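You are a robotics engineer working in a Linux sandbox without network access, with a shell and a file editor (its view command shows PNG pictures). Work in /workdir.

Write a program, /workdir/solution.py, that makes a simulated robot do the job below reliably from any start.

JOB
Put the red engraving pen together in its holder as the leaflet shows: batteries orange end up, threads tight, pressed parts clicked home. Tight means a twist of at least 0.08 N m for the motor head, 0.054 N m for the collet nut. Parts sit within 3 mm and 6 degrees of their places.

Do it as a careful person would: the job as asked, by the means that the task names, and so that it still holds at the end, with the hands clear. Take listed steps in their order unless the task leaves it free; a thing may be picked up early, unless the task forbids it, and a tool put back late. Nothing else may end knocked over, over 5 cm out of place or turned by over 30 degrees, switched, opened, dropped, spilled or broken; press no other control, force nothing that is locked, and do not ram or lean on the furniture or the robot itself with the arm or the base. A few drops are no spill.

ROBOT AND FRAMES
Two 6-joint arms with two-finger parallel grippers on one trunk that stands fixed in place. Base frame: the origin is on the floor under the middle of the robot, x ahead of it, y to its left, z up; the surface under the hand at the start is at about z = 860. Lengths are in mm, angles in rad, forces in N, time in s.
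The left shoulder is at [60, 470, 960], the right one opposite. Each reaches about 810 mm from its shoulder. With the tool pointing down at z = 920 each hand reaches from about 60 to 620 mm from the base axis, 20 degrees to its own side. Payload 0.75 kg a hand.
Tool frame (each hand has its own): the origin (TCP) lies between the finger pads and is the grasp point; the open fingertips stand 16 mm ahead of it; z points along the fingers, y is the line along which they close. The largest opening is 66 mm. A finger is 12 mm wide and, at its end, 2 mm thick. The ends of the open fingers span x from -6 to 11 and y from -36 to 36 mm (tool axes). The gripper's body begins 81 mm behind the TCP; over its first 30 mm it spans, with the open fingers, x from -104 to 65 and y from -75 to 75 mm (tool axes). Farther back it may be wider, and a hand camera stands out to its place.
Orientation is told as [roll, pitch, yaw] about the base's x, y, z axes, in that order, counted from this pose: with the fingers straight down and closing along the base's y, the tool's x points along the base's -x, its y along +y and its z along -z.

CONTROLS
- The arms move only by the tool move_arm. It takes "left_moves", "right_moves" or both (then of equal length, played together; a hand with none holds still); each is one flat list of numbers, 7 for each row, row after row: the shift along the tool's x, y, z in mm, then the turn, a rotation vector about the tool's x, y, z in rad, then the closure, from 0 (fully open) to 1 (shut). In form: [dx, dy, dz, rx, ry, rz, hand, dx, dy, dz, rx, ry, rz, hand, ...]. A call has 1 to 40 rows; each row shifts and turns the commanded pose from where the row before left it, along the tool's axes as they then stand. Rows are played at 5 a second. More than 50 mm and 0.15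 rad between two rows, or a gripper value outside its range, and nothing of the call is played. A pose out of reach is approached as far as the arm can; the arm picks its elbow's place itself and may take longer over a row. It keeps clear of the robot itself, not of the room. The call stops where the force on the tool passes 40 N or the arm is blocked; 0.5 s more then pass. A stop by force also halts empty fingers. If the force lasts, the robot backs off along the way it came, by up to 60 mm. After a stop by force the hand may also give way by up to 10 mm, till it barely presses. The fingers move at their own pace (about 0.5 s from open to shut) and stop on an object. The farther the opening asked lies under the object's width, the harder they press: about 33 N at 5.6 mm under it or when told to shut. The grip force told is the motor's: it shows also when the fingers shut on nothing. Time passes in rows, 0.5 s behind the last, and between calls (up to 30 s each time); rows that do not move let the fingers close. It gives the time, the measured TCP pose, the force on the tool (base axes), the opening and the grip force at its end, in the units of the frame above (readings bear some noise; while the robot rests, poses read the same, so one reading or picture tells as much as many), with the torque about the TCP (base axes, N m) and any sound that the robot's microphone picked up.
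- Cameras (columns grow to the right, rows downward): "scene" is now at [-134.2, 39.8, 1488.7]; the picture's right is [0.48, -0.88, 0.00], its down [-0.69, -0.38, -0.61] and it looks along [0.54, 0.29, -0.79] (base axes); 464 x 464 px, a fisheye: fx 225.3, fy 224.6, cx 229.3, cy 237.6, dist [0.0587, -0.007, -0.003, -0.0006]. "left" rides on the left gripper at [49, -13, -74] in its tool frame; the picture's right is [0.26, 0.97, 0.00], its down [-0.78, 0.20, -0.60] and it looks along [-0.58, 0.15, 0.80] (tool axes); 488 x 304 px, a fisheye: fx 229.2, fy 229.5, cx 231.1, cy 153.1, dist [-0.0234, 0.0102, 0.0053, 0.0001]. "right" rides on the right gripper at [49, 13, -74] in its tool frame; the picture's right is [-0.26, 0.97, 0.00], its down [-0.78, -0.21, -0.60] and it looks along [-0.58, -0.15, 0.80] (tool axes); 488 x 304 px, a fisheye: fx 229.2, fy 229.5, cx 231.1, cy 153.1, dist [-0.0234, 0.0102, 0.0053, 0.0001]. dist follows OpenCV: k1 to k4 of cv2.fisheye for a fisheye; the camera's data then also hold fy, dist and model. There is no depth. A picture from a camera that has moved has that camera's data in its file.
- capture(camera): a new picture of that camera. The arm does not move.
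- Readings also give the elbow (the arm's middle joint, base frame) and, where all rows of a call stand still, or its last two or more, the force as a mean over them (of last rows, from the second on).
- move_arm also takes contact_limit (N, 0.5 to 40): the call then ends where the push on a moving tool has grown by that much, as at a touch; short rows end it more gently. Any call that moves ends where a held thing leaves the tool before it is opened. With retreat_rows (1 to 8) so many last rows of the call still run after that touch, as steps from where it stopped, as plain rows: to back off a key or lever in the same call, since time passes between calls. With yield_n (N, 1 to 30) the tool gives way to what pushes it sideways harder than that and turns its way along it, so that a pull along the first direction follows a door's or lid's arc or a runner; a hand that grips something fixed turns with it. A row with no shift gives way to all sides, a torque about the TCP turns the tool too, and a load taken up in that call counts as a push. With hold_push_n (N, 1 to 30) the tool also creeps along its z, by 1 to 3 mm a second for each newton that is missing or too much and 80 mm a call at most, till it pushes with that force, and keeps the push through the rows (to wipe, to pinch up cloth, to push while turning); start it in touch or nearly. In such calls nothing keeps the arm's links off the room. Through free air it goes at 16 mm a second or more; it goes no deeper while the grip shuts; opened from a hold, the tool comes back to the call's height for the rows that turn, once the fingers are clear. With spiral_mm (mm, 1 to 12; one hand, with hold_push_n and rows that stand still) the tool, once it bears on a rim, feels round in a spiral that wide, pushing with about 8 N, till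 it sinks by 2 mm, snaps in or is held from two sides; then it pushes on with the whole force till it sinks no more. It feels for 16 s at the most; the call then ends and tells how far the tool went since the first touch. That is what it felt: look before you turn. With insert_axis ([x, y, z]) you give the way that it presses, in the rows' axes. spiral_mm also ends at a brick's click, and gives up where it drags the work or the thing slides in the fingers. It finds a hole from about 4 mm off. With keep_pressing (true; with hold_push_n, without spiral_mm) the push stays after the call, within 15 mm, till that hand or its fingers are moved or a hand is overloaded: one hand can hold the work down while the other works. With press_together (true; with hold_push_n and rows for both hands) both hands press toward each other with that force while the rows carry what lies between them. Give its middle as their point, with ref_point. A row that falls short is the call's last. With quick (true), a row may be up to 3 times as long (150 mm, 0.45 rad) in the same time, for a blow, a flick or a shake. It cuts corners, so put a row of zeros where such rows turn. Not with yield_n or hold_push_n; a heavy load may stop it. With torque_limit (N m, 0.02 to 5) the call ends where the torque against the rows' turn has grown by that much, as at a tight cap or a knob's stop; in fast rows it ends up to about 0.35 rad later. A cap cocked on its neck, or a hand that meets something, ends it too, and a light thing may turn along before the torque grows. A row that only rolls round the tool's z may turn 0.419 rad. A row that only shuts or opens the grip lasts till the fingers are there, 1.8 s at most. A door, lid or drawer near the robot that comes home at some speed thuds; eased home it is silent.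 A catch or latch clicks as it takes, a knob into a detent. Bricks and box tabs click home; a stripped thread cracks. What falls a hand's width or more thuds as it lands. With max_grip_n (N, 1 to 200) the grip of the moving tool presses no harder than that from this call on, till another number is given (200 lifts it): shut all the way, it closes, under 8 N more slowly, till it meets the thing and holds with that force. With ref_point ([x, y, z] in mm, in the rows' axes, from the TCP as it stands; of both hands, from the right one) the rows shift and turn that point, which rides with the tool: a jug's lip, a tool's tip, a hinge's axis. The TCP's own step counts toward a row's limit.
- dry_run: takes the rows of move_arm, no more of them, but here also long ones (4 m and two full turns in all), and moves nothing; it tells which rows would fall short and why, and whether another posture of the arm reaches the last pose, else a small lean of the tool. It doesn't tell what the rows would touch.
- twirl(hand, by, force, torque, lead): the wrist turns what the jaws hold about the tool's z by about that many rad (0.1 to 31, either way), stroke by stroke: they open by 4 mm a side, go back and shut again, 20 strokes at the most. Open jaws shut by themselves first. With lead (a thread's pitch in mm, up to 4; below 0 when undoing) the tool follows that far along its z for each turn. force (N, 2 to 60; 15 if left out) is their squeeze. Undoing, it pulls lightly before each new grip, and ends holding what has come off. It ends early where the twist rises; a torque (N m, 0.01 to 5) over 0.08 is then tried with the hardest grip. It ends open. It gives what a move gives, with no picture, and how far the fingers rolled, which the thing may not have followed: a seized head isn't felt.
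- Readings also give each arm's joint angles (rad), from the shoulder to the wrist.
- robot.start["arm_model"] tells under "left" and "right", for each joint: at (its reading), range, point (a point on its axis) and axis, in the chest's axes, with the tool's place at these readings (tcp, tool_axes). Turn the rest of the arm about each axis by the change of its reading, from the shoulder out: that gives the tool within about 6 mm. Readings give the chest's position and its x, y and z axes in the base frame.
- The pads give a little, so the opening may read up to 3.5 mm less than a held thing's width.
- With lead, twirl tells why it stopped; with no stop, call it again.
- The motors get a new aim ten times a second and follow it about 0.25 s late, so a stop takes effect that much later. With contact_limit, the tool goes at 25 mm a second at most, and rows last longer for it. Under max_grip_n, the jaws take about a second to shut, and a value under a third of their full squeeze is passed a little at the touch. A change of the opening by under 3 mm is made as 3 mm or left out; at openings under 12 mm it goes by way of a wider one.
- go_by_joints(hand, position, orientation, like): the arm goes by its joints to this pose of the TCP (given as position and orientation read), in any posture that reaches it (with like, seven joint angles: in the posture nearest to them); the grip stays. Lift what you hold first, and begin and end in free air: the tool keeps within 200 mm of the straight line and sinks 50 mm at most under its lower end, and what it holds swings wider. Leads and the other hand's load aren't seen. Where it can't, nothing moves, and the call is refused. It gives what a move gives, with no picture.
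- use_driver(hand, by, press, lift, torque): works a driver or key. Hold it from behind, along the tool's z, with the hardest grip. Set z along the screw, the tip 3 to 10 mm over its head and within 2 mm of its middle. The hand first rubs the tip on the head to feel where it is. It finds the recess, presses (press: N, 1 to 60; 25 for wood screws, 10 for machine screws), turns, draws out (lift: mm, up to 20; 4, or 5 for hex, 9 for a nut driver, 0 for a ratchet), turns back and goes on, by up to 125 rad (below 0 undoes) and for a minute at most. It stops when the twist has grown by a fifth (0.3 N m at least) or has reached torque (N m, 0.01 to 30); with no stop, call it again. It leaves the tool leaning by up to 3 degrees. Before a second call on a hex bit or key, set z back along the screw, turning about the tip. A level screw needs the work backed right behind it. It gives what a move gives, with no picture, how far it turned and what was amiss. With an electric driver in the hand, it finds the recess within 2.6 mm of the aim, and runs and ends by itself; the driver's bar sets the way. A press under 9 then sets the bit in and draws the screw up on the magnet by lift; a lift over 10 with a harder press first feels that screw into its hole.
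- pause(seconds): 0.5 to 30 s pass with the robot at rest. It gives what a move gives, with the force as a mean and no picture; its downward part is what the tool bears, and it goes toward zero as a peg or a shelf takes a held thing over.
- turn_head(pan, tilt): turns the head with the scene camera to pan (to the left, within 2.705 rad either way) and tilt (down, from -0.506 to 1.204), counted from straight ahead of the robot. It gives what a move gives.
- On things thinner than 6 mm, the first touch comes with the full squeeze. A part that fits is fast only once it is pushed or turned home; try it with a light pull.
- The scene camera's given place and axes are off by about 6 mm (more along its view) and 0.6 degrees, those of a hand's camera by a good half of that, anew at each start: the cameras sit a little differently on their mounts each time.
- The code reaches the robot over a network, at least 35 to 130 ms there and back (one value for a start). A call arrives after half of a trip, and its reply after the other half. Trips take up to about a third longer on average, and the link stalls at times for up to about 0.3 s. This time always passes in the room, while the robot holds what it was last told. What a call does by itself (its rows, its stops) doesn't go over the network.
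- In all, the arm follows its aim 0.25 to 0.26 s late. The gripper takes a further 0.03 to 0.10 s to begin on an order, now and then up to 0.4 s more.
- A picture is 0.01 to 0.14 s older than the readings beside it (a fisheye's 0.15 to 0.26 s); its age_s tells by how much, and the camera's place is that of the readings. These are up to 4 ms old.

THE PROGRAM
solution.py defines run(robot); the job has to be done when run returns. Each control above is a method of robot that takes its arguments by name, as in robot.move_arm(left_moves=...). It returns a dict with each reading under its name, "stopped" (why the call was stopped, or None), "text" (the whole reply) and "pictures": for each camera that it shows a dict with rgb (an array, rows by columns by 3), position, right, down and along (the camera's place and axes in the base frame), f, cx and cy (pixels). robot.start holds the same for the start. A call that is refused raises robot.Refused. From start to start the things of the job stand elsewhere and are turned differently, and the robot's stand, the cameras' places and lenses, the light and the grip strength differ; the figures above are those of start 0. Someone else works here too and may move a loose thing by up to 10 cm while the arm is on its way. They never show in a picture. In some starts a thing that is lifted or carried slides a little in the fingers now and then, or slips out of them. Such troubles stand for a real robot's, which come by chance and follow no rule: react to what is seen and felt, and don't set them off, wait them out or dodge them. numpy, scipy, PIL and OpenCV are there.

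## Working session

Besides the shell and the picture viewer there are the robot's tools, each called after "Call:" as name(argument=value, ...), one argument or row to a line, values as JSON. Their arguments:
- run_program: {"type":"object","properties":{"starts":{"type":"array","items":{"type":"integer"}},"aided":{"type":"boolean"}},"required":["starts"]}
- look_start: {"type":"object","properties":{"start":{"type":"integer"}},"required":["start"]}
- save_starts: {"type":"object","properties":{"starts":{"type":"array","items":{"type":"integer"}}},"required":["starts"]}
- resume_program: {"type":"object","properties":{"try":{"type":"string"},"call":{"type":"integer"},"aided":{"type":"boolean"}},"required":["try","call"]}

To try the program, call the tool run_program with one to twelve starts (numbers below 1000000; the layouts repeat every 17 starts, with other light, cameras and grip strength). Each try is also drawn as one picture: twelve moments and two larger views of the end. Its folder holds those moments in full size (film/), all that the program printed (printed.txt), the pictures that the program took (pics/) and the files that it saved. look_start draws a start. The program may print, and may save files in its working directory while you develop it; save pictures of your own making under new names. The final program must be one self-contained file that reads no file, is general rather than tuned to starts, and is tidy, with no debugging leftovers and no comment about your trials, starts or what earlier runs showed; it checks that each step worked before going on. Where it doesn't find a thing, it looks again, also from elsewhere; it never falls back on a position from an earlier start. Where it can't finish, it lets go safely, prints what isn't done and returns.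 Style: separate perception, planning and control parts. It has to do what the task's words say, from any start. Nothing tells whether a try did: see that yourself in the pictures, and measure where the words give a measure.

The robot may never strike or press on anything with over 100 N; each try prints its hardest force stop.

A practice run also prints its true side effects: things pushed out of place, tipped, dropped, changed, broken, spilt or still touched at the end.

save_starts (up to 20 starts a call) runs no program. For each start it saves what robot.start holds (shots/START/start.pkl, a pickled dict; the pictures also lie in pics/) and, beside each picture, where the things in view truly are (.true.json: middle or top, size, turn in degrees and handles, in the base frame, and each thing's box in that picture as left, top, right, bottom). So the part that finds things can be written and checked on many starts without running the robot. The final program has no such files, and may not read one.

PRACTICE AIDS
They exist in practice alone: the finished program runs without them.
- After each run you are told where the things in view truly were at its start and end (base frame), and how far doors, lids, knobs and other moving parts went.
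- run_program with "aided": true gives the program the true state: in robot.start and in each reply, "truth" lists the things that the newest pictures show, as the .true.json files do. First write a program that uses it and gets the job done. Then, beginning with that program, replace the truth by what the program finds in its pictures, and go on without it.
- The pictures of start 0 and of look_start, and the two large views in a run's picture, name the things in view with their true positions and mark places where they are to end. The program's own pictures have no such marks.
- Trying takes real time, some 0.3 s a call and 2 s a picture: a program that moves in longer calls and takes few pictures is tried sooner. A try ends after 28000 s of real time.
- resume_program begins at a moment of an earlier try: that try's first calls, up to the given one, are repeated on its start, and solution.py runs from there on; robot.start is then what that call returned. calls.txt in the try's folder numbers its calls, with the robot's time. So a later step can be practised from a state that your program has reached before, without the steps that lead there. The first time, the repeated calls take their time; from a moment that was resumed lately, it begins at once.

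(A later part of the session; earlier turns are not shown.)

```bash
cd /workdir; mkdir -p tools tmp; cat > tools/starts.py <<'E'
import json,glob,pickle,numpy as np
for s in range(17):
    T={}
    L=[]
    for c in ['scene','left','right']:
        for t in json.load(open(f'shots/{s}/pics/000_{c}.true.json'))['things']:
            if 'size' not in t: key=(t['name'],); 
            else: key=(t['name'],tuple(t['centre']))
            if key not in T: T[key]=t
    d=pickle.load(open(f'shots/{s}/start.pkl','rb'))
    print('== ',s,d['left_position'],d['right_position'],d['head pan, tilt'],d['chest position'])
    for k,t in sorted(T.items()):
        print('   ',t['name'],t['centre'],t.get('size'),t.get('yaw'),t.get('tilt'),t.get('foot_top_z'))
E
python3 tools/starts.py | grep -v -e stencil -e "tin" -e cloth; python3 -c "
import pickle,numpy as np,cv2
ims=[]
for s in range(17):
    d=pickle.load(open(f'shots/{s}/start.pkl','rb'))
    ims.append(d['pictures'])
a=np.vstack([np.hstack([ims[r*4+c]['scene']['rgb'] for c in range(4)]) for r in range(4)])
cv2.imwrite('tmp/scenes.png',a[:,:,::-1])
for c in ['left','right','scene']:
    cv2.imwrite(f'tmp/s0_{c}.png',cv2.resize(ims[0][c]['rgb'],None,fx=3,fy=3,interpolation=cv2.INTER_CUBIC)[:,:,::-1])
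"
```

```text
==  0 [301.7, 184.7, 1085.6] [268.3, -107.4, 1123.0] [0.499, 0.913] [0.1, 0.1, 960.0]
    assembly holder [355.0, 40.0, 890.0] [90.0, 90.0, 42.0] -90.0 0 [869.0, 911.0]
    battery [328.0, 189.0, 891.0] [10.0, 10.0, 44.0] -90.0 0 [869.0, 913.0]
    battery [383.0, 189.0, 891.0] [10.0, 10.0, 44.0] -90.0 0 [869.0, 913.0]
    battery barrel [383.0, 134.0, 917.0] [22.0, 22.0, 96.0] -90.0 0 [869.0, 965.0]
    clear guard cap [248.0, -95.0, 879.0] [20.0, 20.0, 46.0] -172.0 90 [869.0, 889.0]
    collet nut [271.0, 152.0, 877.0] [14.0, 14.0, 16.0] -90.0 0 [869.0, 884.0]
    engraving pen leaflet [320.0, -372.0, 993.0] [420.0, 193.0, 265.0] -91.0 0 [860.0, 1125.0]
    motor head [380.0, -52.0, 902.0] [23.0, 23.0, 66.0] -90.0 0 [869.0, 935.0]
    nose ring [275.0, 95.0, 873.0] [26.0, 24.0, 9.0] -90.0 0 [869.0, 878.0]
    pen parts board [335.0, 40.0, 872.0] [356.0, 180.0, 25.0] -90.0 0 [860.0, 885.0]
    rubber grip sleeve [441.0, -130.0, 874.0] [26.0, 26.0, 28.0] 178.0 0 [860.0, 888.0]
    yellow-banded burr [295.0, -52.0, 893.0] [2.0, 2.0, 38.0] -90.0 1 [874.0, 912.0]
==  1 [272.6, 97.4, 1084.6] [312.4, -164.5, 1085.1] [0.143, 0.752] [-0.0, 0.0, 959.9]
    assembly holder [455.0, -10.0, 890.0] [90.0, 90.0, 42.0] -90.0 0 [869.0, 911.0]
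    battery [428.0, 139.0, 891.0] [10.0, 10.0, 44.0] -90.0 0 [869.0, 913.0]
    battery [483.0, 139.0, 891.0] [10.0, 10.0, 44.0] -90.0 0 [869.0, 913.0]
    battery barrel [483.0, 84.0, 917.0] [22.0, 22.0, 96.0] -90.0 0 [869.0, 965.0]
    clear guard cap [322.0, -226.0, 870.0] [20.0, 20.0, 46.0] 78.0 90 [860.0, 880.0]
    collet nut [371.0, 102.0, 877.0] [14.0, 14.0, 16.0] -90.0 0 [869.0, 884.0]
    engraving pen leaflet [443.0, -425.0, 993.0] [420.0, 193.0, 265.0] -90.0 0 [860.0, 1125.0]
    motor head [480.0, -102.0, 902.0] [23.0, 23.0, 66.0] -90.0 0 [869.0, 935.0]
    nose ring [375.0, 45.0, 873.0] [26.0, 24.0, 9.0] -90.0 0 [869.0, 878.0]
    pen parts board [435.0, -10.0, 872.0] [356.0, 180.0, 25.0] -90.0 0 [860.0, 885.0]
    rubber grip sleeve [438.0, -166.0, 883.0] [26.0, 26.0, 28.0] 30.0 0 [869.0, 897.0]
==  2 [267.9, 108.7, 1114.7] [263.3, -120.5, 1085.3] [-0.161, 0.579] [0.1, -0.1, 960.2]
    assembly holder [355.0, -10.0, 890.0] [90.0, 90.0, 42.0] -90.0 0 [869.0, 911.0]
    battery [328.0, 139.0, 891.0] [10.0, 10.0, 44.0] -90.0 0 [869.0, 913.0]
    battery [383.0, 139.0, 891.0] [10.0, 10.0, 44.0] -90.0 0 [869.0, 913.0]
    battery barrel [383.0, 84.0, 917.0] [22.0, 22.0, 96.0] -90.0 0 [869.0, 965.0]
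    clear guard cap [214.0, -155.0, 870.0] [20.0, 20.0, 46.0] -163.0 90 [856.0, 884.0]
    collet nut [271.0, 102.0, 877.0] [14.0, 14.0, 16.0] -90.0 0 [869.0, 884.0]
    engraving pen leaflet [343.0, -415.0, 993.0] [420.0, 193.0, 265.0] -89.0 0 [860.0, 1125.0]
    motor head [380.0, -102.0, 902.0] [23.0, 23.0, 66.0] -90.0 0 [869.0, 935.0]
    nose ring [275.0, 45.0, 873.0] [26.0, 24.0, 9.0] -90.0 0 [869.0, 878.0]
    pen parts board [335.0, -10.0, 872.0] [356.0, 180.0, 25.0] -90.0 0 [860.0, 885.0]
    rubber grip sleeve [358.0, -163.0, 883.0] [26.0, 26.0, 28.0] 168.0 0 [869.0, 897.0]
    yellow-banded burr [295.0, -102.0, 893.0] [2.0, 2.0, 38.0] -90.0 1 [874.0, 912.0]
==  3 [311.2, 168.4, 1085.2] [272.4, -96.4, 1109.2] [0.204, 1.112] [-0.1, 0.0, 959.9]
    assembly holder [455.0, 40.0, 890.0] [90.0, 90.0, 42.0] -90.0 0 [869.0, 911.0]
    battery [428.0, 189.0, 891.0] [10.0, 10.0, 44.0] -90.0 0 [869.0, 913.0]
    battery [483.0, 189.0, 891.0] [10.0, 10.0, 44.0] -90.0 0 [869.0, 913.0]
    battery barrel [483.0, 134.0, 917.0] [22.0, 22.0, 96.0] -90.0 0 [869.0, 965.0]
    clear guard cap [443.0, -98.0, 879.0] [20.0, 20.0, 46.0] 99.0 90 [869.0, 889.0]
    collet nut [371.0, 152.0, 877.0] [14.0, 14.0, 16.0] -90.0 0 [869.0, 884.0]
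    engraving pen leaflet [449.0, -411.0, 993.0] [420.0, 193.0, 265.0] -90.0 0 [860.0, 1125.0]
    motor head [480.0, -52.0, 902.0] [23.0, 23.0, 66.0] -90.0 0 [869.0, 935.0]
    nose ring [375.0, 95.0, 873.0] [26.0, 24.0, 9.0] -90.0 0 [869.0, 878.0]
    pen parts board [435.0, 40.0, 872.0] [356.0, 180.0, 25.0] -90.0 0 [860.0, 885.0]
    rubber grip sleeve [357.0, -128.0, 883.0] [26.0, 26.0, 28.0] 121.0 0 [869.0, 897.0]
    yellow-banded burr [395.0, -52.0, 893.0] [2.0, 2.0, 38.0] -90.0 1 [874.0, 912.0]
==  4 [282.2, 61.4, 1084.7] [303.0, -181.3, 1085.4] [-0.356, 1.023] [0.0, -0.1, 960.1]
    assembly holder [355.0, -60.0, 890.0] [90.0, 90.0, 42.0] -90.0 0 [869.0, 911.0]
    battery [328.0, 89.0, 891.0] [10.0, 10.0, 44.0] -90.0 0 [869.0, 913.0]
    battery [383.0, 89.0, 891.0] [10.0, 10.0, 44.0] -90.0 0 [869.0, 913.0]
    battery barrel [383.0, 34.0, 917.0] [22.0, 22.0, 96.0] -90.0 0 [869.0, 965.0]
    clear guard cap [205.0, -236.0, 869.0] [20.0, 20.0, 46.0] 58.0 89 [859.0, 880.0]
    collet nut [271.0, 52.0, 877.0] [14.0, 14.0, 16.0] -90.0 0 [869.0, 884.0]
    engraving pen leaflet [335.0, -470.0, 993.0] [420.0, 193.0, 265.0] -93.0 0 [860.0, 1125.0]
    motor head [380.0, -152.0, 902.0] [23.0, 23.0, 66.0] -90.0 0 [869.0, 935.0]
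    nose ring [275.0, -5.0, 873.0] [26.0, 24.0, 9.0] -90.0 0 [869.0, 878.0]
    pen parts board [335.0, -60.0, 872.0] [356.0, 180.0, 25.0] -90.0 0 [860.0, 885.0]
    rubber grip sleeve [454.0, -198.0, 874.0] [26.0, 26.0, 28.0] 161.0 0 [860.0, 888.0]
    yellow-banded burr [295.0, -152.0, 893.0] [2.0, 2.0, 38.0] -90.0 1 [874.0, 912.0]
==  5 [283.5, 54.2, 1083.9] [286.9, -207.5, 1150.1] [-0.105, 0.709] [0.1, 0.0, 960.1]
    assembly holder [455.0, -110.0, 890.0] [90.0, 90.0, 42.0] -90.0 0 [869.0, 911.0]
    battery [428.0, 39.0, 891.0] [10.0, 10.0, 44.0] -90.0 0 [869.0, 913.0]
    battery [483.0, 39.0, 891.0] [10.0, 10.0, 44.0] -90.0 0 [869.0, 913.0]
    battery barrel [483.0, -16.0, 917.0] [22.0, 22.0, 96.0] -90.0 0 [869.0, 965.0]
    clear guard cap [372.0, -244.0, 879.0] [20.0, 20.0, 46.0] 178.0 90 [869.0, 889.0]
    collet nut [371.0, 2.0, 877.0] [14.0, 14.0, 16.0] -90.0 0 [869.0, 884.0]
    engraving pen leaflet [443.0, -559.0, 993.0] [420.0, 193.0, 265.0] -91.0 0 [860.0, 1125.0]
    motor head [480.0, -202.0, 902.0] [23.0, 23.0, 66.0] -90.0 0 [869.0, 935.0]
    nose ring [375.0, -55.0, 873.0] [26.0, 24.0, 9.0] -90.0 0 [869.0, 878.0]
    pen parts board [435.0, -110.0, 872.0] [356.0, 180.0, 25.0] -90.0 0 [860.0, 885.0]
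    rubber grip sleeve [459.0, -286.0, 883.0] [26.0, 26.0, 28.0] 96.0 0 [869.0, 897.0]
    yellow-banded burr [395.0, -202.0, 893.0] [2.0, 2.0, 38.0] -90.0 1 [874.0, 912.0]
==  6 [283.9, 54.3, 1084.2] [300.4, -185.5, 1085.6] [0.375, 0.761] [0.0, -0.0, 959.9]
    assembly holder [355.0, -60.0, 890.0] [90.0, 90.0, 42.0] -90.0 0 [869.0, 911.0]
    battery [328.0, 89.0, 891.0] [10.0, 10.0, 44.0] -90.0 0 [869.0, 913.0]
    battery [383.0, 89.0, 891.0] [10.0, 10.0, 44.0] -90.0 0 [869.0, 913.0]
    battery barrel [383.0, 34.0, 917.0] [22.0, 22.0, 96.0] -90.0 0 [869.0, 965.0]
    clear guard cap [223.0, -217.0, 870.0] [20.0, 20.0, 46.0] 92.0 90 [860.0, 880.0]
    collet nut [271.0, 52.0, 877.0] [14.0, 14.0, 16.0] -90.0 0 [869.0, 884.0]
    engraving pen leaflet [324.0, -505.0, 993.0] [420.0, 193.0, 265.0] -91.0 0 [860.0, 1125.0]
    motor head [380.0, -152.0, 902.0] [23.0, 23.0, 66.0] -90.0 0 [869.0, 935.0]
    nose ring [275.0, -5.0, 873.0] [26.0, 24.0, 9.0] -90.0 0 [869.0, 878.0]
    pen parts board [335.0, -60.0, 872.0] [356.0, 180.0, 25.0] -90.0 0 [860.0, 885.0]
    rubber grip sleeve [338.0, -229.0, 883.0] [26.0, 26.0, 28.0] 145.0 0 [869.0, 897.0]
    yellow-banded burr [295.0, -152.0, 893.0] [2.0, 2.0, 38.0] -90.0 1 [874.0, 912.0]
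==  7 [268.5, 108.0, 1084.8] [270.8, -101.5, 1084.8] [0.195, 1.044] [0.1, 0.1, 959.9]
    assembly holder [405.0, 40.0, 890.0] [90.0, 90.0, 42.0] -90.0 0 [869.0, 911.0]
    battery [378.0, 189.0, 891.0] [10.0, 10.0, 44.0] -90.0 0 [869.0, 913.0]
    battery [433.0, 189.0, 891.0] [10.0, 10.0, 44.0] -90.0 0 [869.0, 913.0]
    battery barrel [433.0, 134.0, 917.0] [22.0, 22.0, 96.0] -90.0 0 [869.0, 965.0]
    clear guard cap [268.0, -131.0, 870.0] [20.0, 20.0, 46.0] 79.0 90 [860.0, 880.0]
    collet nut [321.0, 152.0, 877.0] [14.0, 14.0, 16.0] -90.0 0 [869.0, 884.0]
    engraving pen leaflet [397.0, -396.0, 993.0] [420.0, 193.0, 265.0] -88.0 0 [860.0, 1125.0]
    motor head [430.0, -52.0, 902.0] [23.0, 23.0, 66.0] -90.0 0 [869.0, 935.0]
    nose ring [325.0, 95.0, 873.0] [26.0, 24.0, 9.0] -90.0 0 [869.0, 878.0]
    pen parts board [385.0, 40.0, 872.0] [356.0, 180.0, 25.0] -90.0 0 [860.0, 885.0]
    rubber grip sleeve [430.0, -113.0, 883.0] [26.0, 26.0, 28.0] -90.0 0 [869.0, 897.0]
    top left drawer unit drawer [503.0, 135.0, 744.0] None None None None
==  8 [283.3, 53.6, 1084.5] [334.6, -250.0, 1085.7] [-0.094, 0.871] [-0.0, -0.1, 960.1]
    assembly holder [455.0, -60.0, 890.0] [90.0, 90.0, 42.0] -90.0 0 [869.0, 911.0]
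    battery [428.0, 89.0, 891.0] [10.0, 10.0, 44.0] -90.0 0 [869.0, 913.0]
    battery [483.0, 89.0, 891.0] [10.0, 10.0, 44.0] -90.0 0 [869.0, 913.0]
    battery barrel [483.0, 34.0, 917.0] [22.0, 22.0, 96.0] -90.0 0 [869.0, 965.0]
    clear guard cap [325.0, -193.0, 874.0] [20.0, 20.0, 46.0] -140.0 77 [857.0, 891.0]
    collet nut [371.0, 52.0, 877.0] [14.0, 14.0, 16.0] -90.0 0 [869.0, 884.0]
    engraving pen leaflet [448.0, -496.0, 993.0] [420.0, 193.0, 265.0] -90.0 0 [860.0, 1125.0]
    motor head [480.0, -152.0, 902.0] [23.0, 23.0, 66.0] -90.0 0 [869.0, 935.0]
    nose ring [375.0, -5.0, 873.0] [26.0, 24.0, 9.0] -90.0 0 [869.0, 878.0]
    pen parts board [435.0, -60.0, 872.0] [356.0, 180.0, 25.0] -90.0 0 [860.0, 885.0]
    rubber grip sleeve [403.0, -260.0, 873.0] [26.0, 26.0, 28.0] 178.0 90 [855.0, 890.0]
==  9 [284.7, 49.4, 1084.2] [277.2, -220.2, 1157.6] [0.175, 0.522] [0.1, -0.1, 960.1]
    assembly holder [405.0, -60.0, 890.0] [90.0, 90.0, 42.0] -90.0 0 [869.0, 911.0]
    battery [378.0, 89.0, 891.0] [10.0, 10.0, 44.0] -90.0 0 [869.0, 913.0]
    battery [433.0, 89.0, 891.0] [10.0, 10.0, 44.0] -90.0 0 [869.0, 913.0]
    battery barrel [433.0, 34.0, 917.0] [22.0, 22.0, 96.0] -90.0 0 [869.0, 965.0]
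    clear guard cap [307.0, -208.0, 878.0] [20.0, 20.0, 46.0] -94.0 89 [866.0, 891.0]
    collet nut [321.0, 52.0, 877.0] [14.0, 14.0, 16.0] -90.0 0 [869.0, 884.0]
    engraving pen leaflet [382.0, -516.0, 993.0] [420.0, 193.0, 265.0] -85.0 0 [860.0, 1125.0]
    motor head [430.0, -152.0, 902.0] [23.0, 23.0, 66.0] -90.0 0 [869.0, 935.0]
    nose ring [325.0, -5.0, 873.0] [26.0, 24.0, 9.0] -90.0 0 [869.0, 878.0]
    pen parts board [385.0, -60.0, 872.0] [356.0, 180.0, 25.0] -90.0 0 [860.0, 885.0]
    rubber grip sleeve [355.0, -260.0, 872.0] [26.0, 26.0, 28.0] 2.0 90 [857.0, 888.0]
    yellow-banded burr [345.0, -152.0, 893.0] [2.0, 2.0, 38.0] -90.0 1 [874.0, 912.0]
==  10 [264.0, 117.9, 1085.3] [275.8, -84.6, 1084.2] [-0.26, 1.052] [-0.0, -0.0, 960.1]
    assembly holder [355.0, 40.0, 890.0] [90.0, 90.0, 42.0] -90.0 0 [869.0, 911.0]
    battery [328.0, 189.0, 891.0] [10.0, 10.0, 44.0] -90.0 0 [869.0, 913.0]
    battery [383.0, 189.0, 891.0] [10.0, 10.0, 44.0] -90.0 0 [869.0, 913.0]
    battery barrel [383.0, 134.0, 917.0] [22.0, 22.0, 96.0] -90.0 0 [869.0, 965.0]
    clear guard cap [345.0, -124.0, 879.0] [20.0, 20.0, 46.0] -34.0 90 [869.0, 889.0]
    collet nut [271.0, 152.0, 877.0] [14.0, 14.0, 16.0] -90.0 0 [869.0, 884.0]
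    engraving pen leaflet [332.0, -402.0, 993.0] [420.0, 193.0, 265.0] -88.0 0 [860.0, 1125.0]
    motor head [380.0, -52.0, 902.0] [23.0, 23.0, 66.0] -90.0 0 [869.0, 935.0]
    nose ring [275.0, 95.0, 873.0] [26.0, 24.0, 9.0] -90.0 0 [869.0, 878.0]
    pen parts board [335.0, 40.0, 872.0] [356.0, 180.0, 25.0] -90.0 0 [860.0, 885.0]
    rubber grip sleeve [453.0, -101.0, 872.0] [26.0, 26.0, 28.0] 88.0 90 [857.0, 888.0]
    yellow-banded burr [295.0, -52.0, 893.0] [2.0, 2.0, 38.0] -90.0 1 [874.0, 912.0]
==  11 [281.5, 215.1, 1128.0] [285.6, -41.9, 1083.8] [-0.152, 0.932] [0.0, -0.1, 960.0]
    assembly holder [455.0, 90.0, 890.0] [90.0, 90.0, 42.0] -90.0 0 [869.0, 911.0]
    battery [428.0, 239.0, 891.0] [10.0, 10.0, 44.0] -90.0 0 [869.0, 913.0]
    battery [483.0, 239.0, 891.0] [10.0, 10.0, 44.0] -90.0 0 [869.0, 913.0]
    battery barrel [483.0, 184.0, 917.0] [22.0, 22.0, 96.0] -90.0 0 [869.0, 965.0]
    clear guard cap [554.0, -67.0, 870.0] [20.0, 20.0, 46.0] -118.0 89 [857.0, 882.0]
    collet nut [371.0, 202.0, 877.0] [14.0, 14.0, 16.0] -90.0 0 [869.0, 884.0]
    engraving pen leaflet [430.0, -366.0, 993.0] [420.0, 193.0, 265.0] -94.0 0 [860.0, 1125.0]
    motor head [480.0, -2.0, 902.0] [23.0, 23.0, 66.0] -90.0 0 [869.0, 935.0]
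    nose ring [375.0, 145.0, 873.0] [26.0, 24.0, 9.0] -90.0 0 [869.0, 878.0]
    pen parts board [435.0, 90.0, 872.0] [356.0, 180.0, 25.0] -90.0 0 [860.0, 885.0]
    rubber grip sleeve [435.0, -41.0, 883.0] [26.0, 26.0, 28.0] -43.0 0 [869.0, 897.0]
==  12 [297.5, 191.5, 1085.4] [277.3, -78.6, 1084.4] [-0.19, 0.672] [-0.1, -0.0, 960.1]
    assembly holder [405.0, 90.0, 890.0] [90.0, 90.0, 42.0] -90.0 0 [869.0, 911.0]
    battery [378.0, 239.0, 891.0] [10.0, 10.0, 44.0] -90.0 0 [869.0, 913.0]
    battery [433.0, 239.0, 891.0] [10.0, 10.0, 44.0] -90.0 0 [869.0, 913.0]
    battery barrel [433.0, 184.0, 917.0] [22.0, 22.0, 96.0] -90.0 0 [869.0, 965.0]
    clear guard cap [306.0, -81.0, 878.0] [20.0, 20.0, 46.0] 45.0 90 [866.0, 891.0]
    collet nut [321.0, 202.0, 877.0] [14.0, 14.0, 16.0] -90.0 0 [869.0, 884.0]
    engraving pen leaflet [364.0, -347.0, 993.0] [420.0, 193.0, 265.0] -90.0 0 [860.0, 1125.0]
    motor head [430.0, -2.0, 902.0] [23.0, 23.0, 66.0] -90.0 0 [869.0, 935.0]
    nose ring [325.0, 145.0, 873.0] [26.0, 24.0, 9.0] -90.0 0 [869.0, 878.0]
    pen parts board [385.0, 90.0, 872.0] [356.0, 180.0, 25.0] -90.0 0 [860.0, 885.0]
    rubber grip sleeve [459.0, -76.0, 883.0] [26.0, 26.0, 28.0] 148.0 0 [869.0, 897.0]
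    yellow-banded burr [345.0, -2.0, 893.0] [2.0, 2.0, 38.0] -90.0 1 [874.0, 912.0]
==  13 [279.0, 75.6, 1084.3] [321.6, -267.1, 1086.3] [-0.565, 1.007] [0.1, -0.1, 959.9]
    assembly holder [355.0, -60.0, 890.0] [90.0, 90.0, 42.0] -90.0 0 [869.0, 911.0]
    battery [328.0, 89.0, 891.0] [10.0, 10.0, 44.0] -90.0 0 [869.0, 913.0]
    battery [383.0, 89.0, 891.0] [10.0, 10.0, 44.0] -90.0 0 [869.0, 913.0]
    battery barrel [383.0, 34.0, 917.0] [22.0, 22.0, 96.0] -90.0 0 [869.0, 965.0]
    clear guard cap [321.0, -233.0, 878.0] [20.0, 20.0, 46.0] -53.0 89 [868.0, 889.0]
    collet nut [271.0, 52.0, 877.0] [14.0, 14.0, 16.0] -90.0 0 [869.0, 884.0]
    engraving pen leaflet [322.0, -509.0, 993.0] [420.0, 193.0, 265.0] -90.0 0 [860.0, 1125.0]
    motor head [380.0, -152.0, 902.0] [23.0, 23.0, 66.0] -90.0 0 [869.0, 935.0]
    nose ring [275.0, -5.0, 873.0] [26.0, 24.0, 9.0] -90.0 0 [869.0, 878.0]
    pen parts board [335.0, -60.0, 872.0] [356.0, 180.0, 25.0] -90.0 0 [860.0, 885.0]
    rubber grip sleeve [456.0, -201.0, 872.0] [26.0, 26.0, 28.0] 97.0 90 [857.0, 888.0]
    yellow-banded burr [295.0, -152.0, 893.0] [2.0, 2.0, 38.0] -90.0 1 [874.0, 912.0]
==  14 [266.6, 112.8, 1084.9] [272.8, -94.8, 1113.7] [0.403, 1.14] [0.0, 0.0, 959.9]
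    assembly holder [405.0, 40.0, 890.0] [90.0, 90.0, 42.0] -90.0 0 [869.0, 911.0]
    battery [378.0, 189.0, 891.0] [10.0, 10.0, 44.0] -90.0 0 [869.0, 913.0]
    battery [433.0, 189.0, 891.0] [10.0, 10.0, 44.0] -90.0 0 [869.0, 913.0]
    battery barrel [433.0, 134.0, 917.0] [22.0, 22.0, 96.0] -90.0 0 [869.0, 965.0]
    clear guard cap [302.0, -131.0, 879.0] [20.0, 20.0, 46.0] -97.0 90 [869.0, 889.0]
    collet nut [321.0, 152.0, 877.0] [14.0, 14.0, 16.0] -90.0 0 [869.0, 884.0]
    engraving pen leaflet [388.0, -384.0, 993.0] [420.0, 193.0, 265.0] -90.0 0 [860.0, 1125.0]
    motor head [430.0, -52.0, 902.0] [23.0, 23.0, 66.0] -90.0 0 [869.0, 935.0]
    nose ring [325.0, 95.0, 873.0] [26.0, 24.0, 9.0] -90.0 0 [869.0, 878.0]
    pen parts board [385.0, 40.0, 872.0] [356.0, 180.0, 25.0] -90.0 0 [860.0, 885.0]
    rubber grip sleeve [316.0, -91.0, 883.0] [26.0, 26.0, 28.0] 90.0 0 [869.0, 897.0]
    top left drawer unit drawer [503.0, 135.0, 744.0] None None None None
==  15 [341.7, 699.9, 1075.9] [306.2, -176.4, 1085.6] [0.3, 1.079] [-0.1, 0.0, 959.9]
    assembly holder [455.0, -10.0, 890.0] [90.0, 90.0, 42.0] -90.0 0 [869.0, 911.0]
    battery [428.0, 139.0, 891.0] [10.0, 10.0, 44.0] -90.0 0 [869.0, 913.0]
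    battery barrel [483.0, 84.0, 917.0] [22.0, 22.0, 96.0] -90.0 0 [869.0, 965.0]
    clear guard cap [313.0, -177.0, 870.0] [20.0, 20.0, 46.0] -117.0 90 [860.0, 880.0]
    collet nut [371.0, 102.0, 877.0] [14.0, 14.0, 16.0] -90.0 0 [869.0, 884.0]
    engraving pen leaflet [425.0, -461.0, 993.0] [420.0, 193.0, 265.0] -86.0 0 [860.0, 1125.0]
    motor head [480.0, -102.0, 902.0] [23.0, 23.0, 66.0] -90.0 0 [869.0, 935.0]
    nose ring [375.0, 45.0, 873.0] [26.0, 24.0, 9.0] -90.0 0 [869.0, 878.0]
    pen parts board [435.0, -10.0, 872.0] [356.0, 180.0, 25.0] -90.0 0 [860.0, 885.0]
    rubber grip sleeve [351.0, -168.0, 883.0] [26.0, 26.0, 28.0] -92.0 0 [869.0, 897.0]
    slate block [605.0, 610.0, 748.0] [70.0, 34.0, 16.0] 3.0 0 [740.0, 756.0]
==  16 [263.0, 119.4, 1084.7] [265.5, -112.7, 1084.8] [0.082, 1.009] [-0.2, -0.1, 960.2]
    assembly holder [405.0, -10.0, 890.0] [90.0, 90.0, 42.0] -90.0 0 [869.0, 911.0]
    battery [378.0, 139.0, 891.0] [10.0, 10.0, 44.0] -90.0 0 [869.0, 913.0]
    battery [433.0, 139.0, 891.0] [10.0, 10.0, 44.0] -90.0 0 [869.0, 913.0]
    battery barrel [433.0, 84.0, 917.0] [22.0, 22.0, 96.0] -90.0 0 [869.0, 965.0]
    clear guard cap [302.0, -141.0, 879.0] [20.0, 20.0, 46.0] -89.0 90 [869.0, 889.0]
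    collet nut [321.0, 102.0, 877.0] [14.0, 14.0, 16.0] -90.0 0 [869.0, 884.0]
    engraving pen leaflet [387.0, -430.0, 993.0] [420.0, 193.0, 265.0] -91.0 0 [860.0, 1125.0]
    motor head [430.0, -102.0, 902.0] [23.0, 23.0, 66.0] -90.0 0 [869.0, 935.0]
    nose ring [325.0, 45.0, 873.0] [26.0, 24.0, 9.0] -90.0 0 [869.0, 878.0]
    pen parts board [385.0, -10.0, 872.0] [356.0, 180.0, 25.0] -90.0 0 [860.0, 885.0]
    rubber grip sleeve [268.0, -189.0, 872.0] [26.0, 26.0, 28.0] 106.0 90 [857.0, 888.0]
    yellow-banded burr [345.0, -102.0, 893.0] [2.0, 2.0, 38.0] -90.0 1 [874.0, 912.0]
```

View /workdir/tmp/scenes.png

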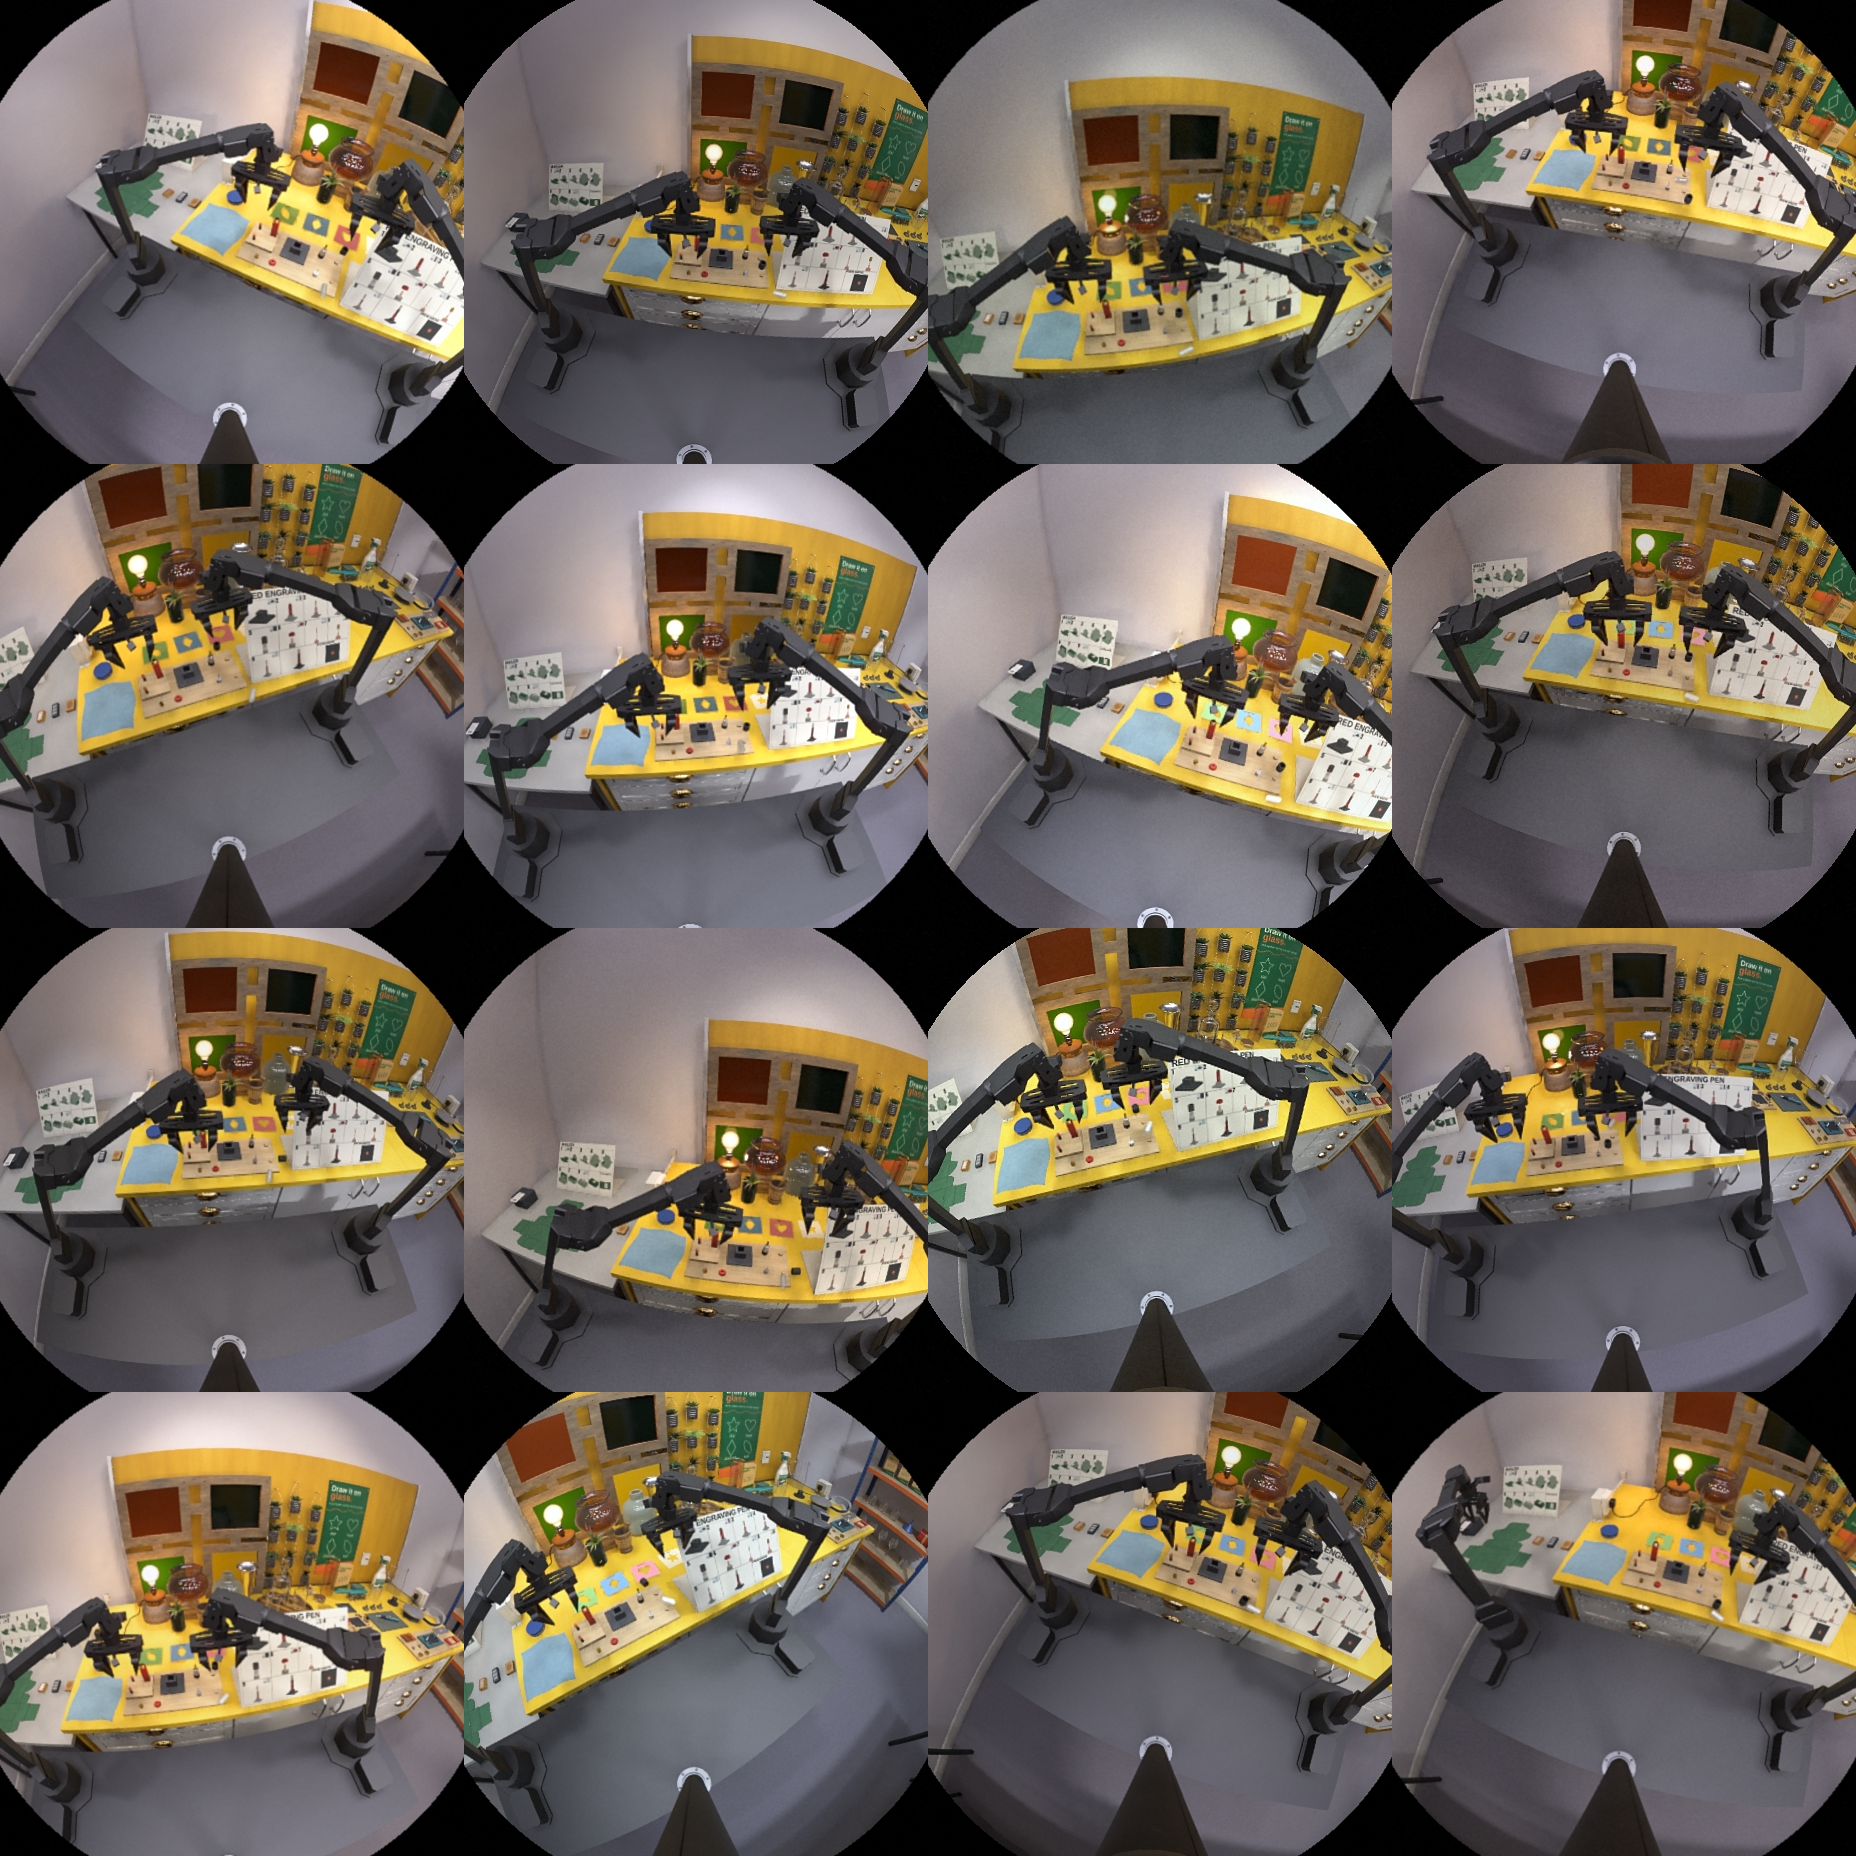

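View /workdir/tmp/s0_right.png

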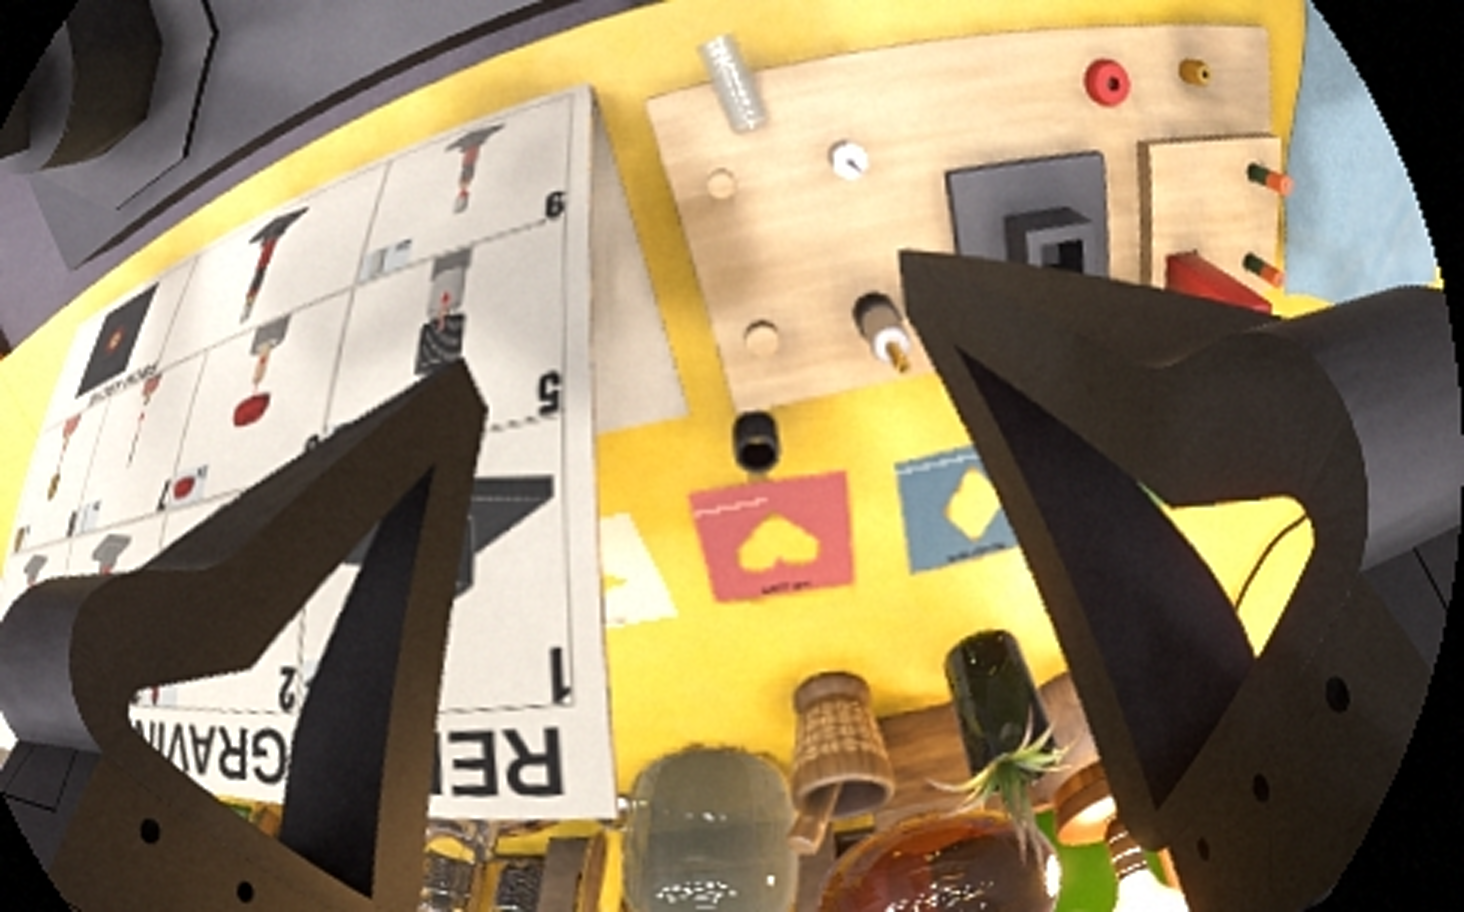

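View /workdir/tmp/s0_left.png

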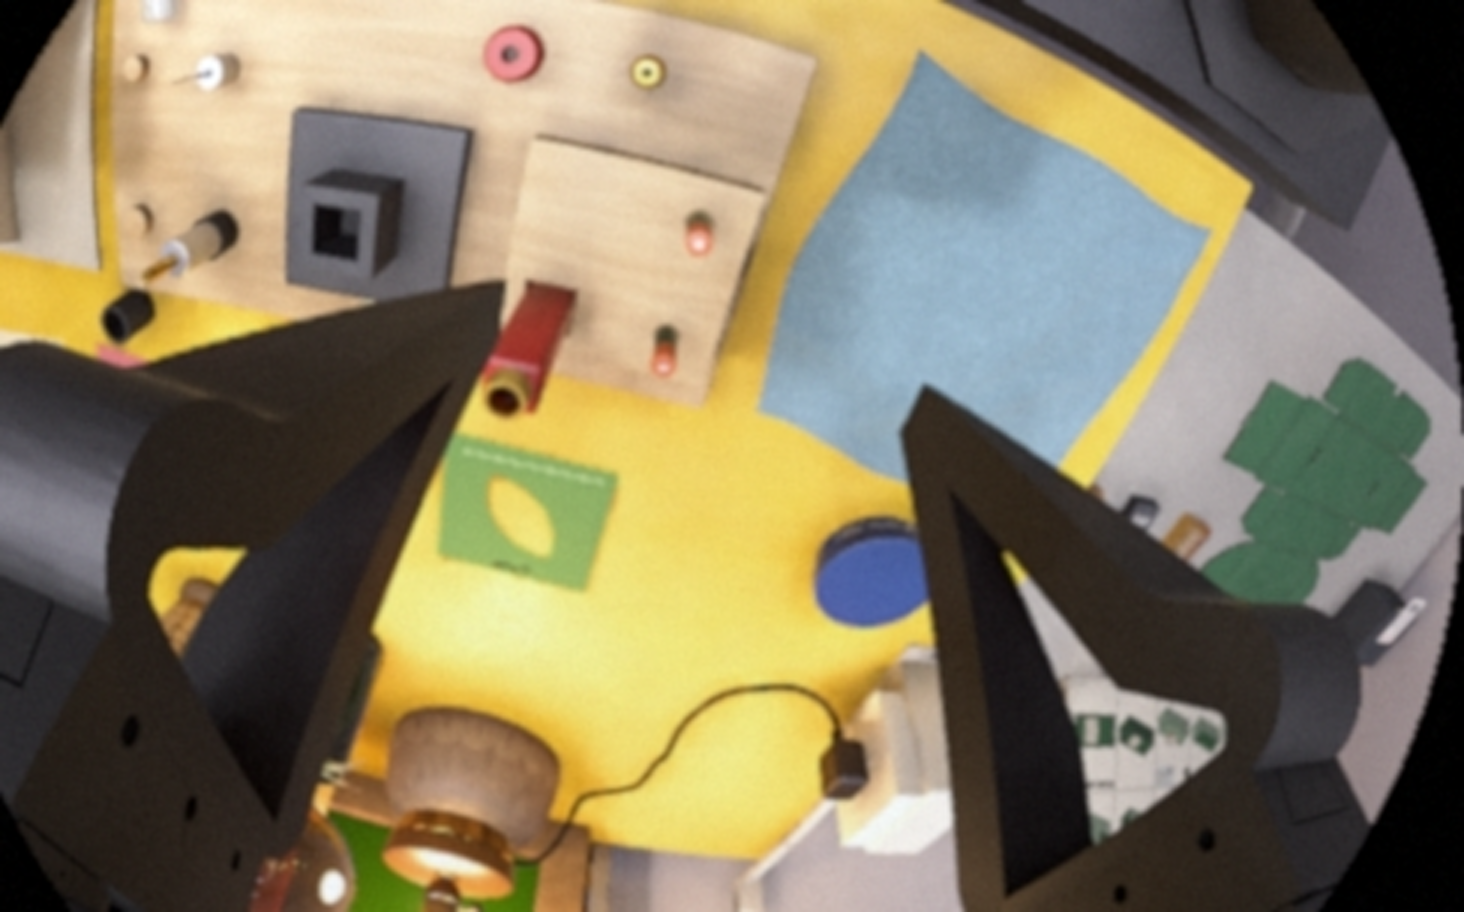

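```bash
cd /workdir; mkdir -p dev; cat > dev/base.py <<'E'
import numpy as np, cv2, pickle, time
from scipy.spatial.transform import Rotation as Rot
R0=np.diag([-1.,1.,-1.])
def rpy2R(o): return Rot.from_euler('xyz',o).as_matrix()@R0
def R2rpy(R): return Rot.from_matrix(R@R0).as_euler('xyz')
def rv(v): return Rot.from_rotvec(v).as_matrix()
def lg(R): return Rot.from_matrix(R).as_rotvec()
class Arm:
    def __init__(s,robot,side):
        s.r=robot; s.side=side; s.take(robot.start); s.cp=s.p.copy(); s.cR=s.R.copy(); s.g=0.
    def take(s,d):
        s.d=d; s.p=np.array(d[s.side+'_position']); s.R=rpy2R(d[s.side+'_orientation'])
        s.f=np.array(d[s.side+'_contact_force']); s.w=d[s.side+'_grip_width']
    def rows(s,p,R,g,step=30.,ang=0.12,n=None):
        p=np.array(p,float)
        w=lg(s.cR.T@R)
        n=n or max(1,int(np.ceil(max(np.linalg.norm(p-s.cp)/step,np.linalg.norm(w)/ang))))
        out=[]; Rc=s.cR.copy(); dp=(p-s.cp)/n
        for i in range(n):
            out+=list(Rc.T@dp)+list(w/n)+[g]; Rc=Rc@rv(w/n)
        return [float(x) for x in out]
    def go(s,p,R=None,g=None,step=30.,ang=0.12,n=None,hold=0,**kw):
        if R is None: R=s.cR
        if g is not None: s.g=g
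        rows=s.rows(p,R,s.g,step,ang,n)+[0,0,0,0,0,0,s.g]*hold
        d=s.r.move_arm(**{s.side+'_moves':rows},**kw)
        s.cp=np.array(p,float); s.cR=R.copy(); s.take(d)
        print(s.side,'t=%.1f'%d['clock'],'cmd',np.round(s.cp,1),'err',np.round(s.p-s.cp,1),'rot',np.round(np.degrees(lg(s.R@s.cR.T)),2),'F',s.f,'w',s.w,d['stopped'])
        return d
E
cat > dev/e1.py <<'E'
def run(robot):
    a=Arm(robot,'right')
    d=a.go([200,-150,1130])
    print(d['text']); print(d.keys(), d['pictures'].keys())
    n=np.array([-0.81,0,0.59]); up=np.array([0.59,0,0.81]); c=np.array([320,-372,993.])
    R=rpy2R([0,-0.15,0.25])
    for (dy,du) in [(130,130),(0,130),(-130,130),(-130,30),(0,30),(130,30),(130,-50),(0,-50),(-130,-50)]:
        p=c+np.array([0,dy,0])+up*du+n*55
        d=a.go(p,R)
        d=robot.capture(camera='right')
    print(d['text'])
    d=a.go(c+n*170+up*60,R)
    d=robot.capture(camera='right')
E
cat dev/base.py dev/e1.py > solution.py
```

```text
(no output)
```

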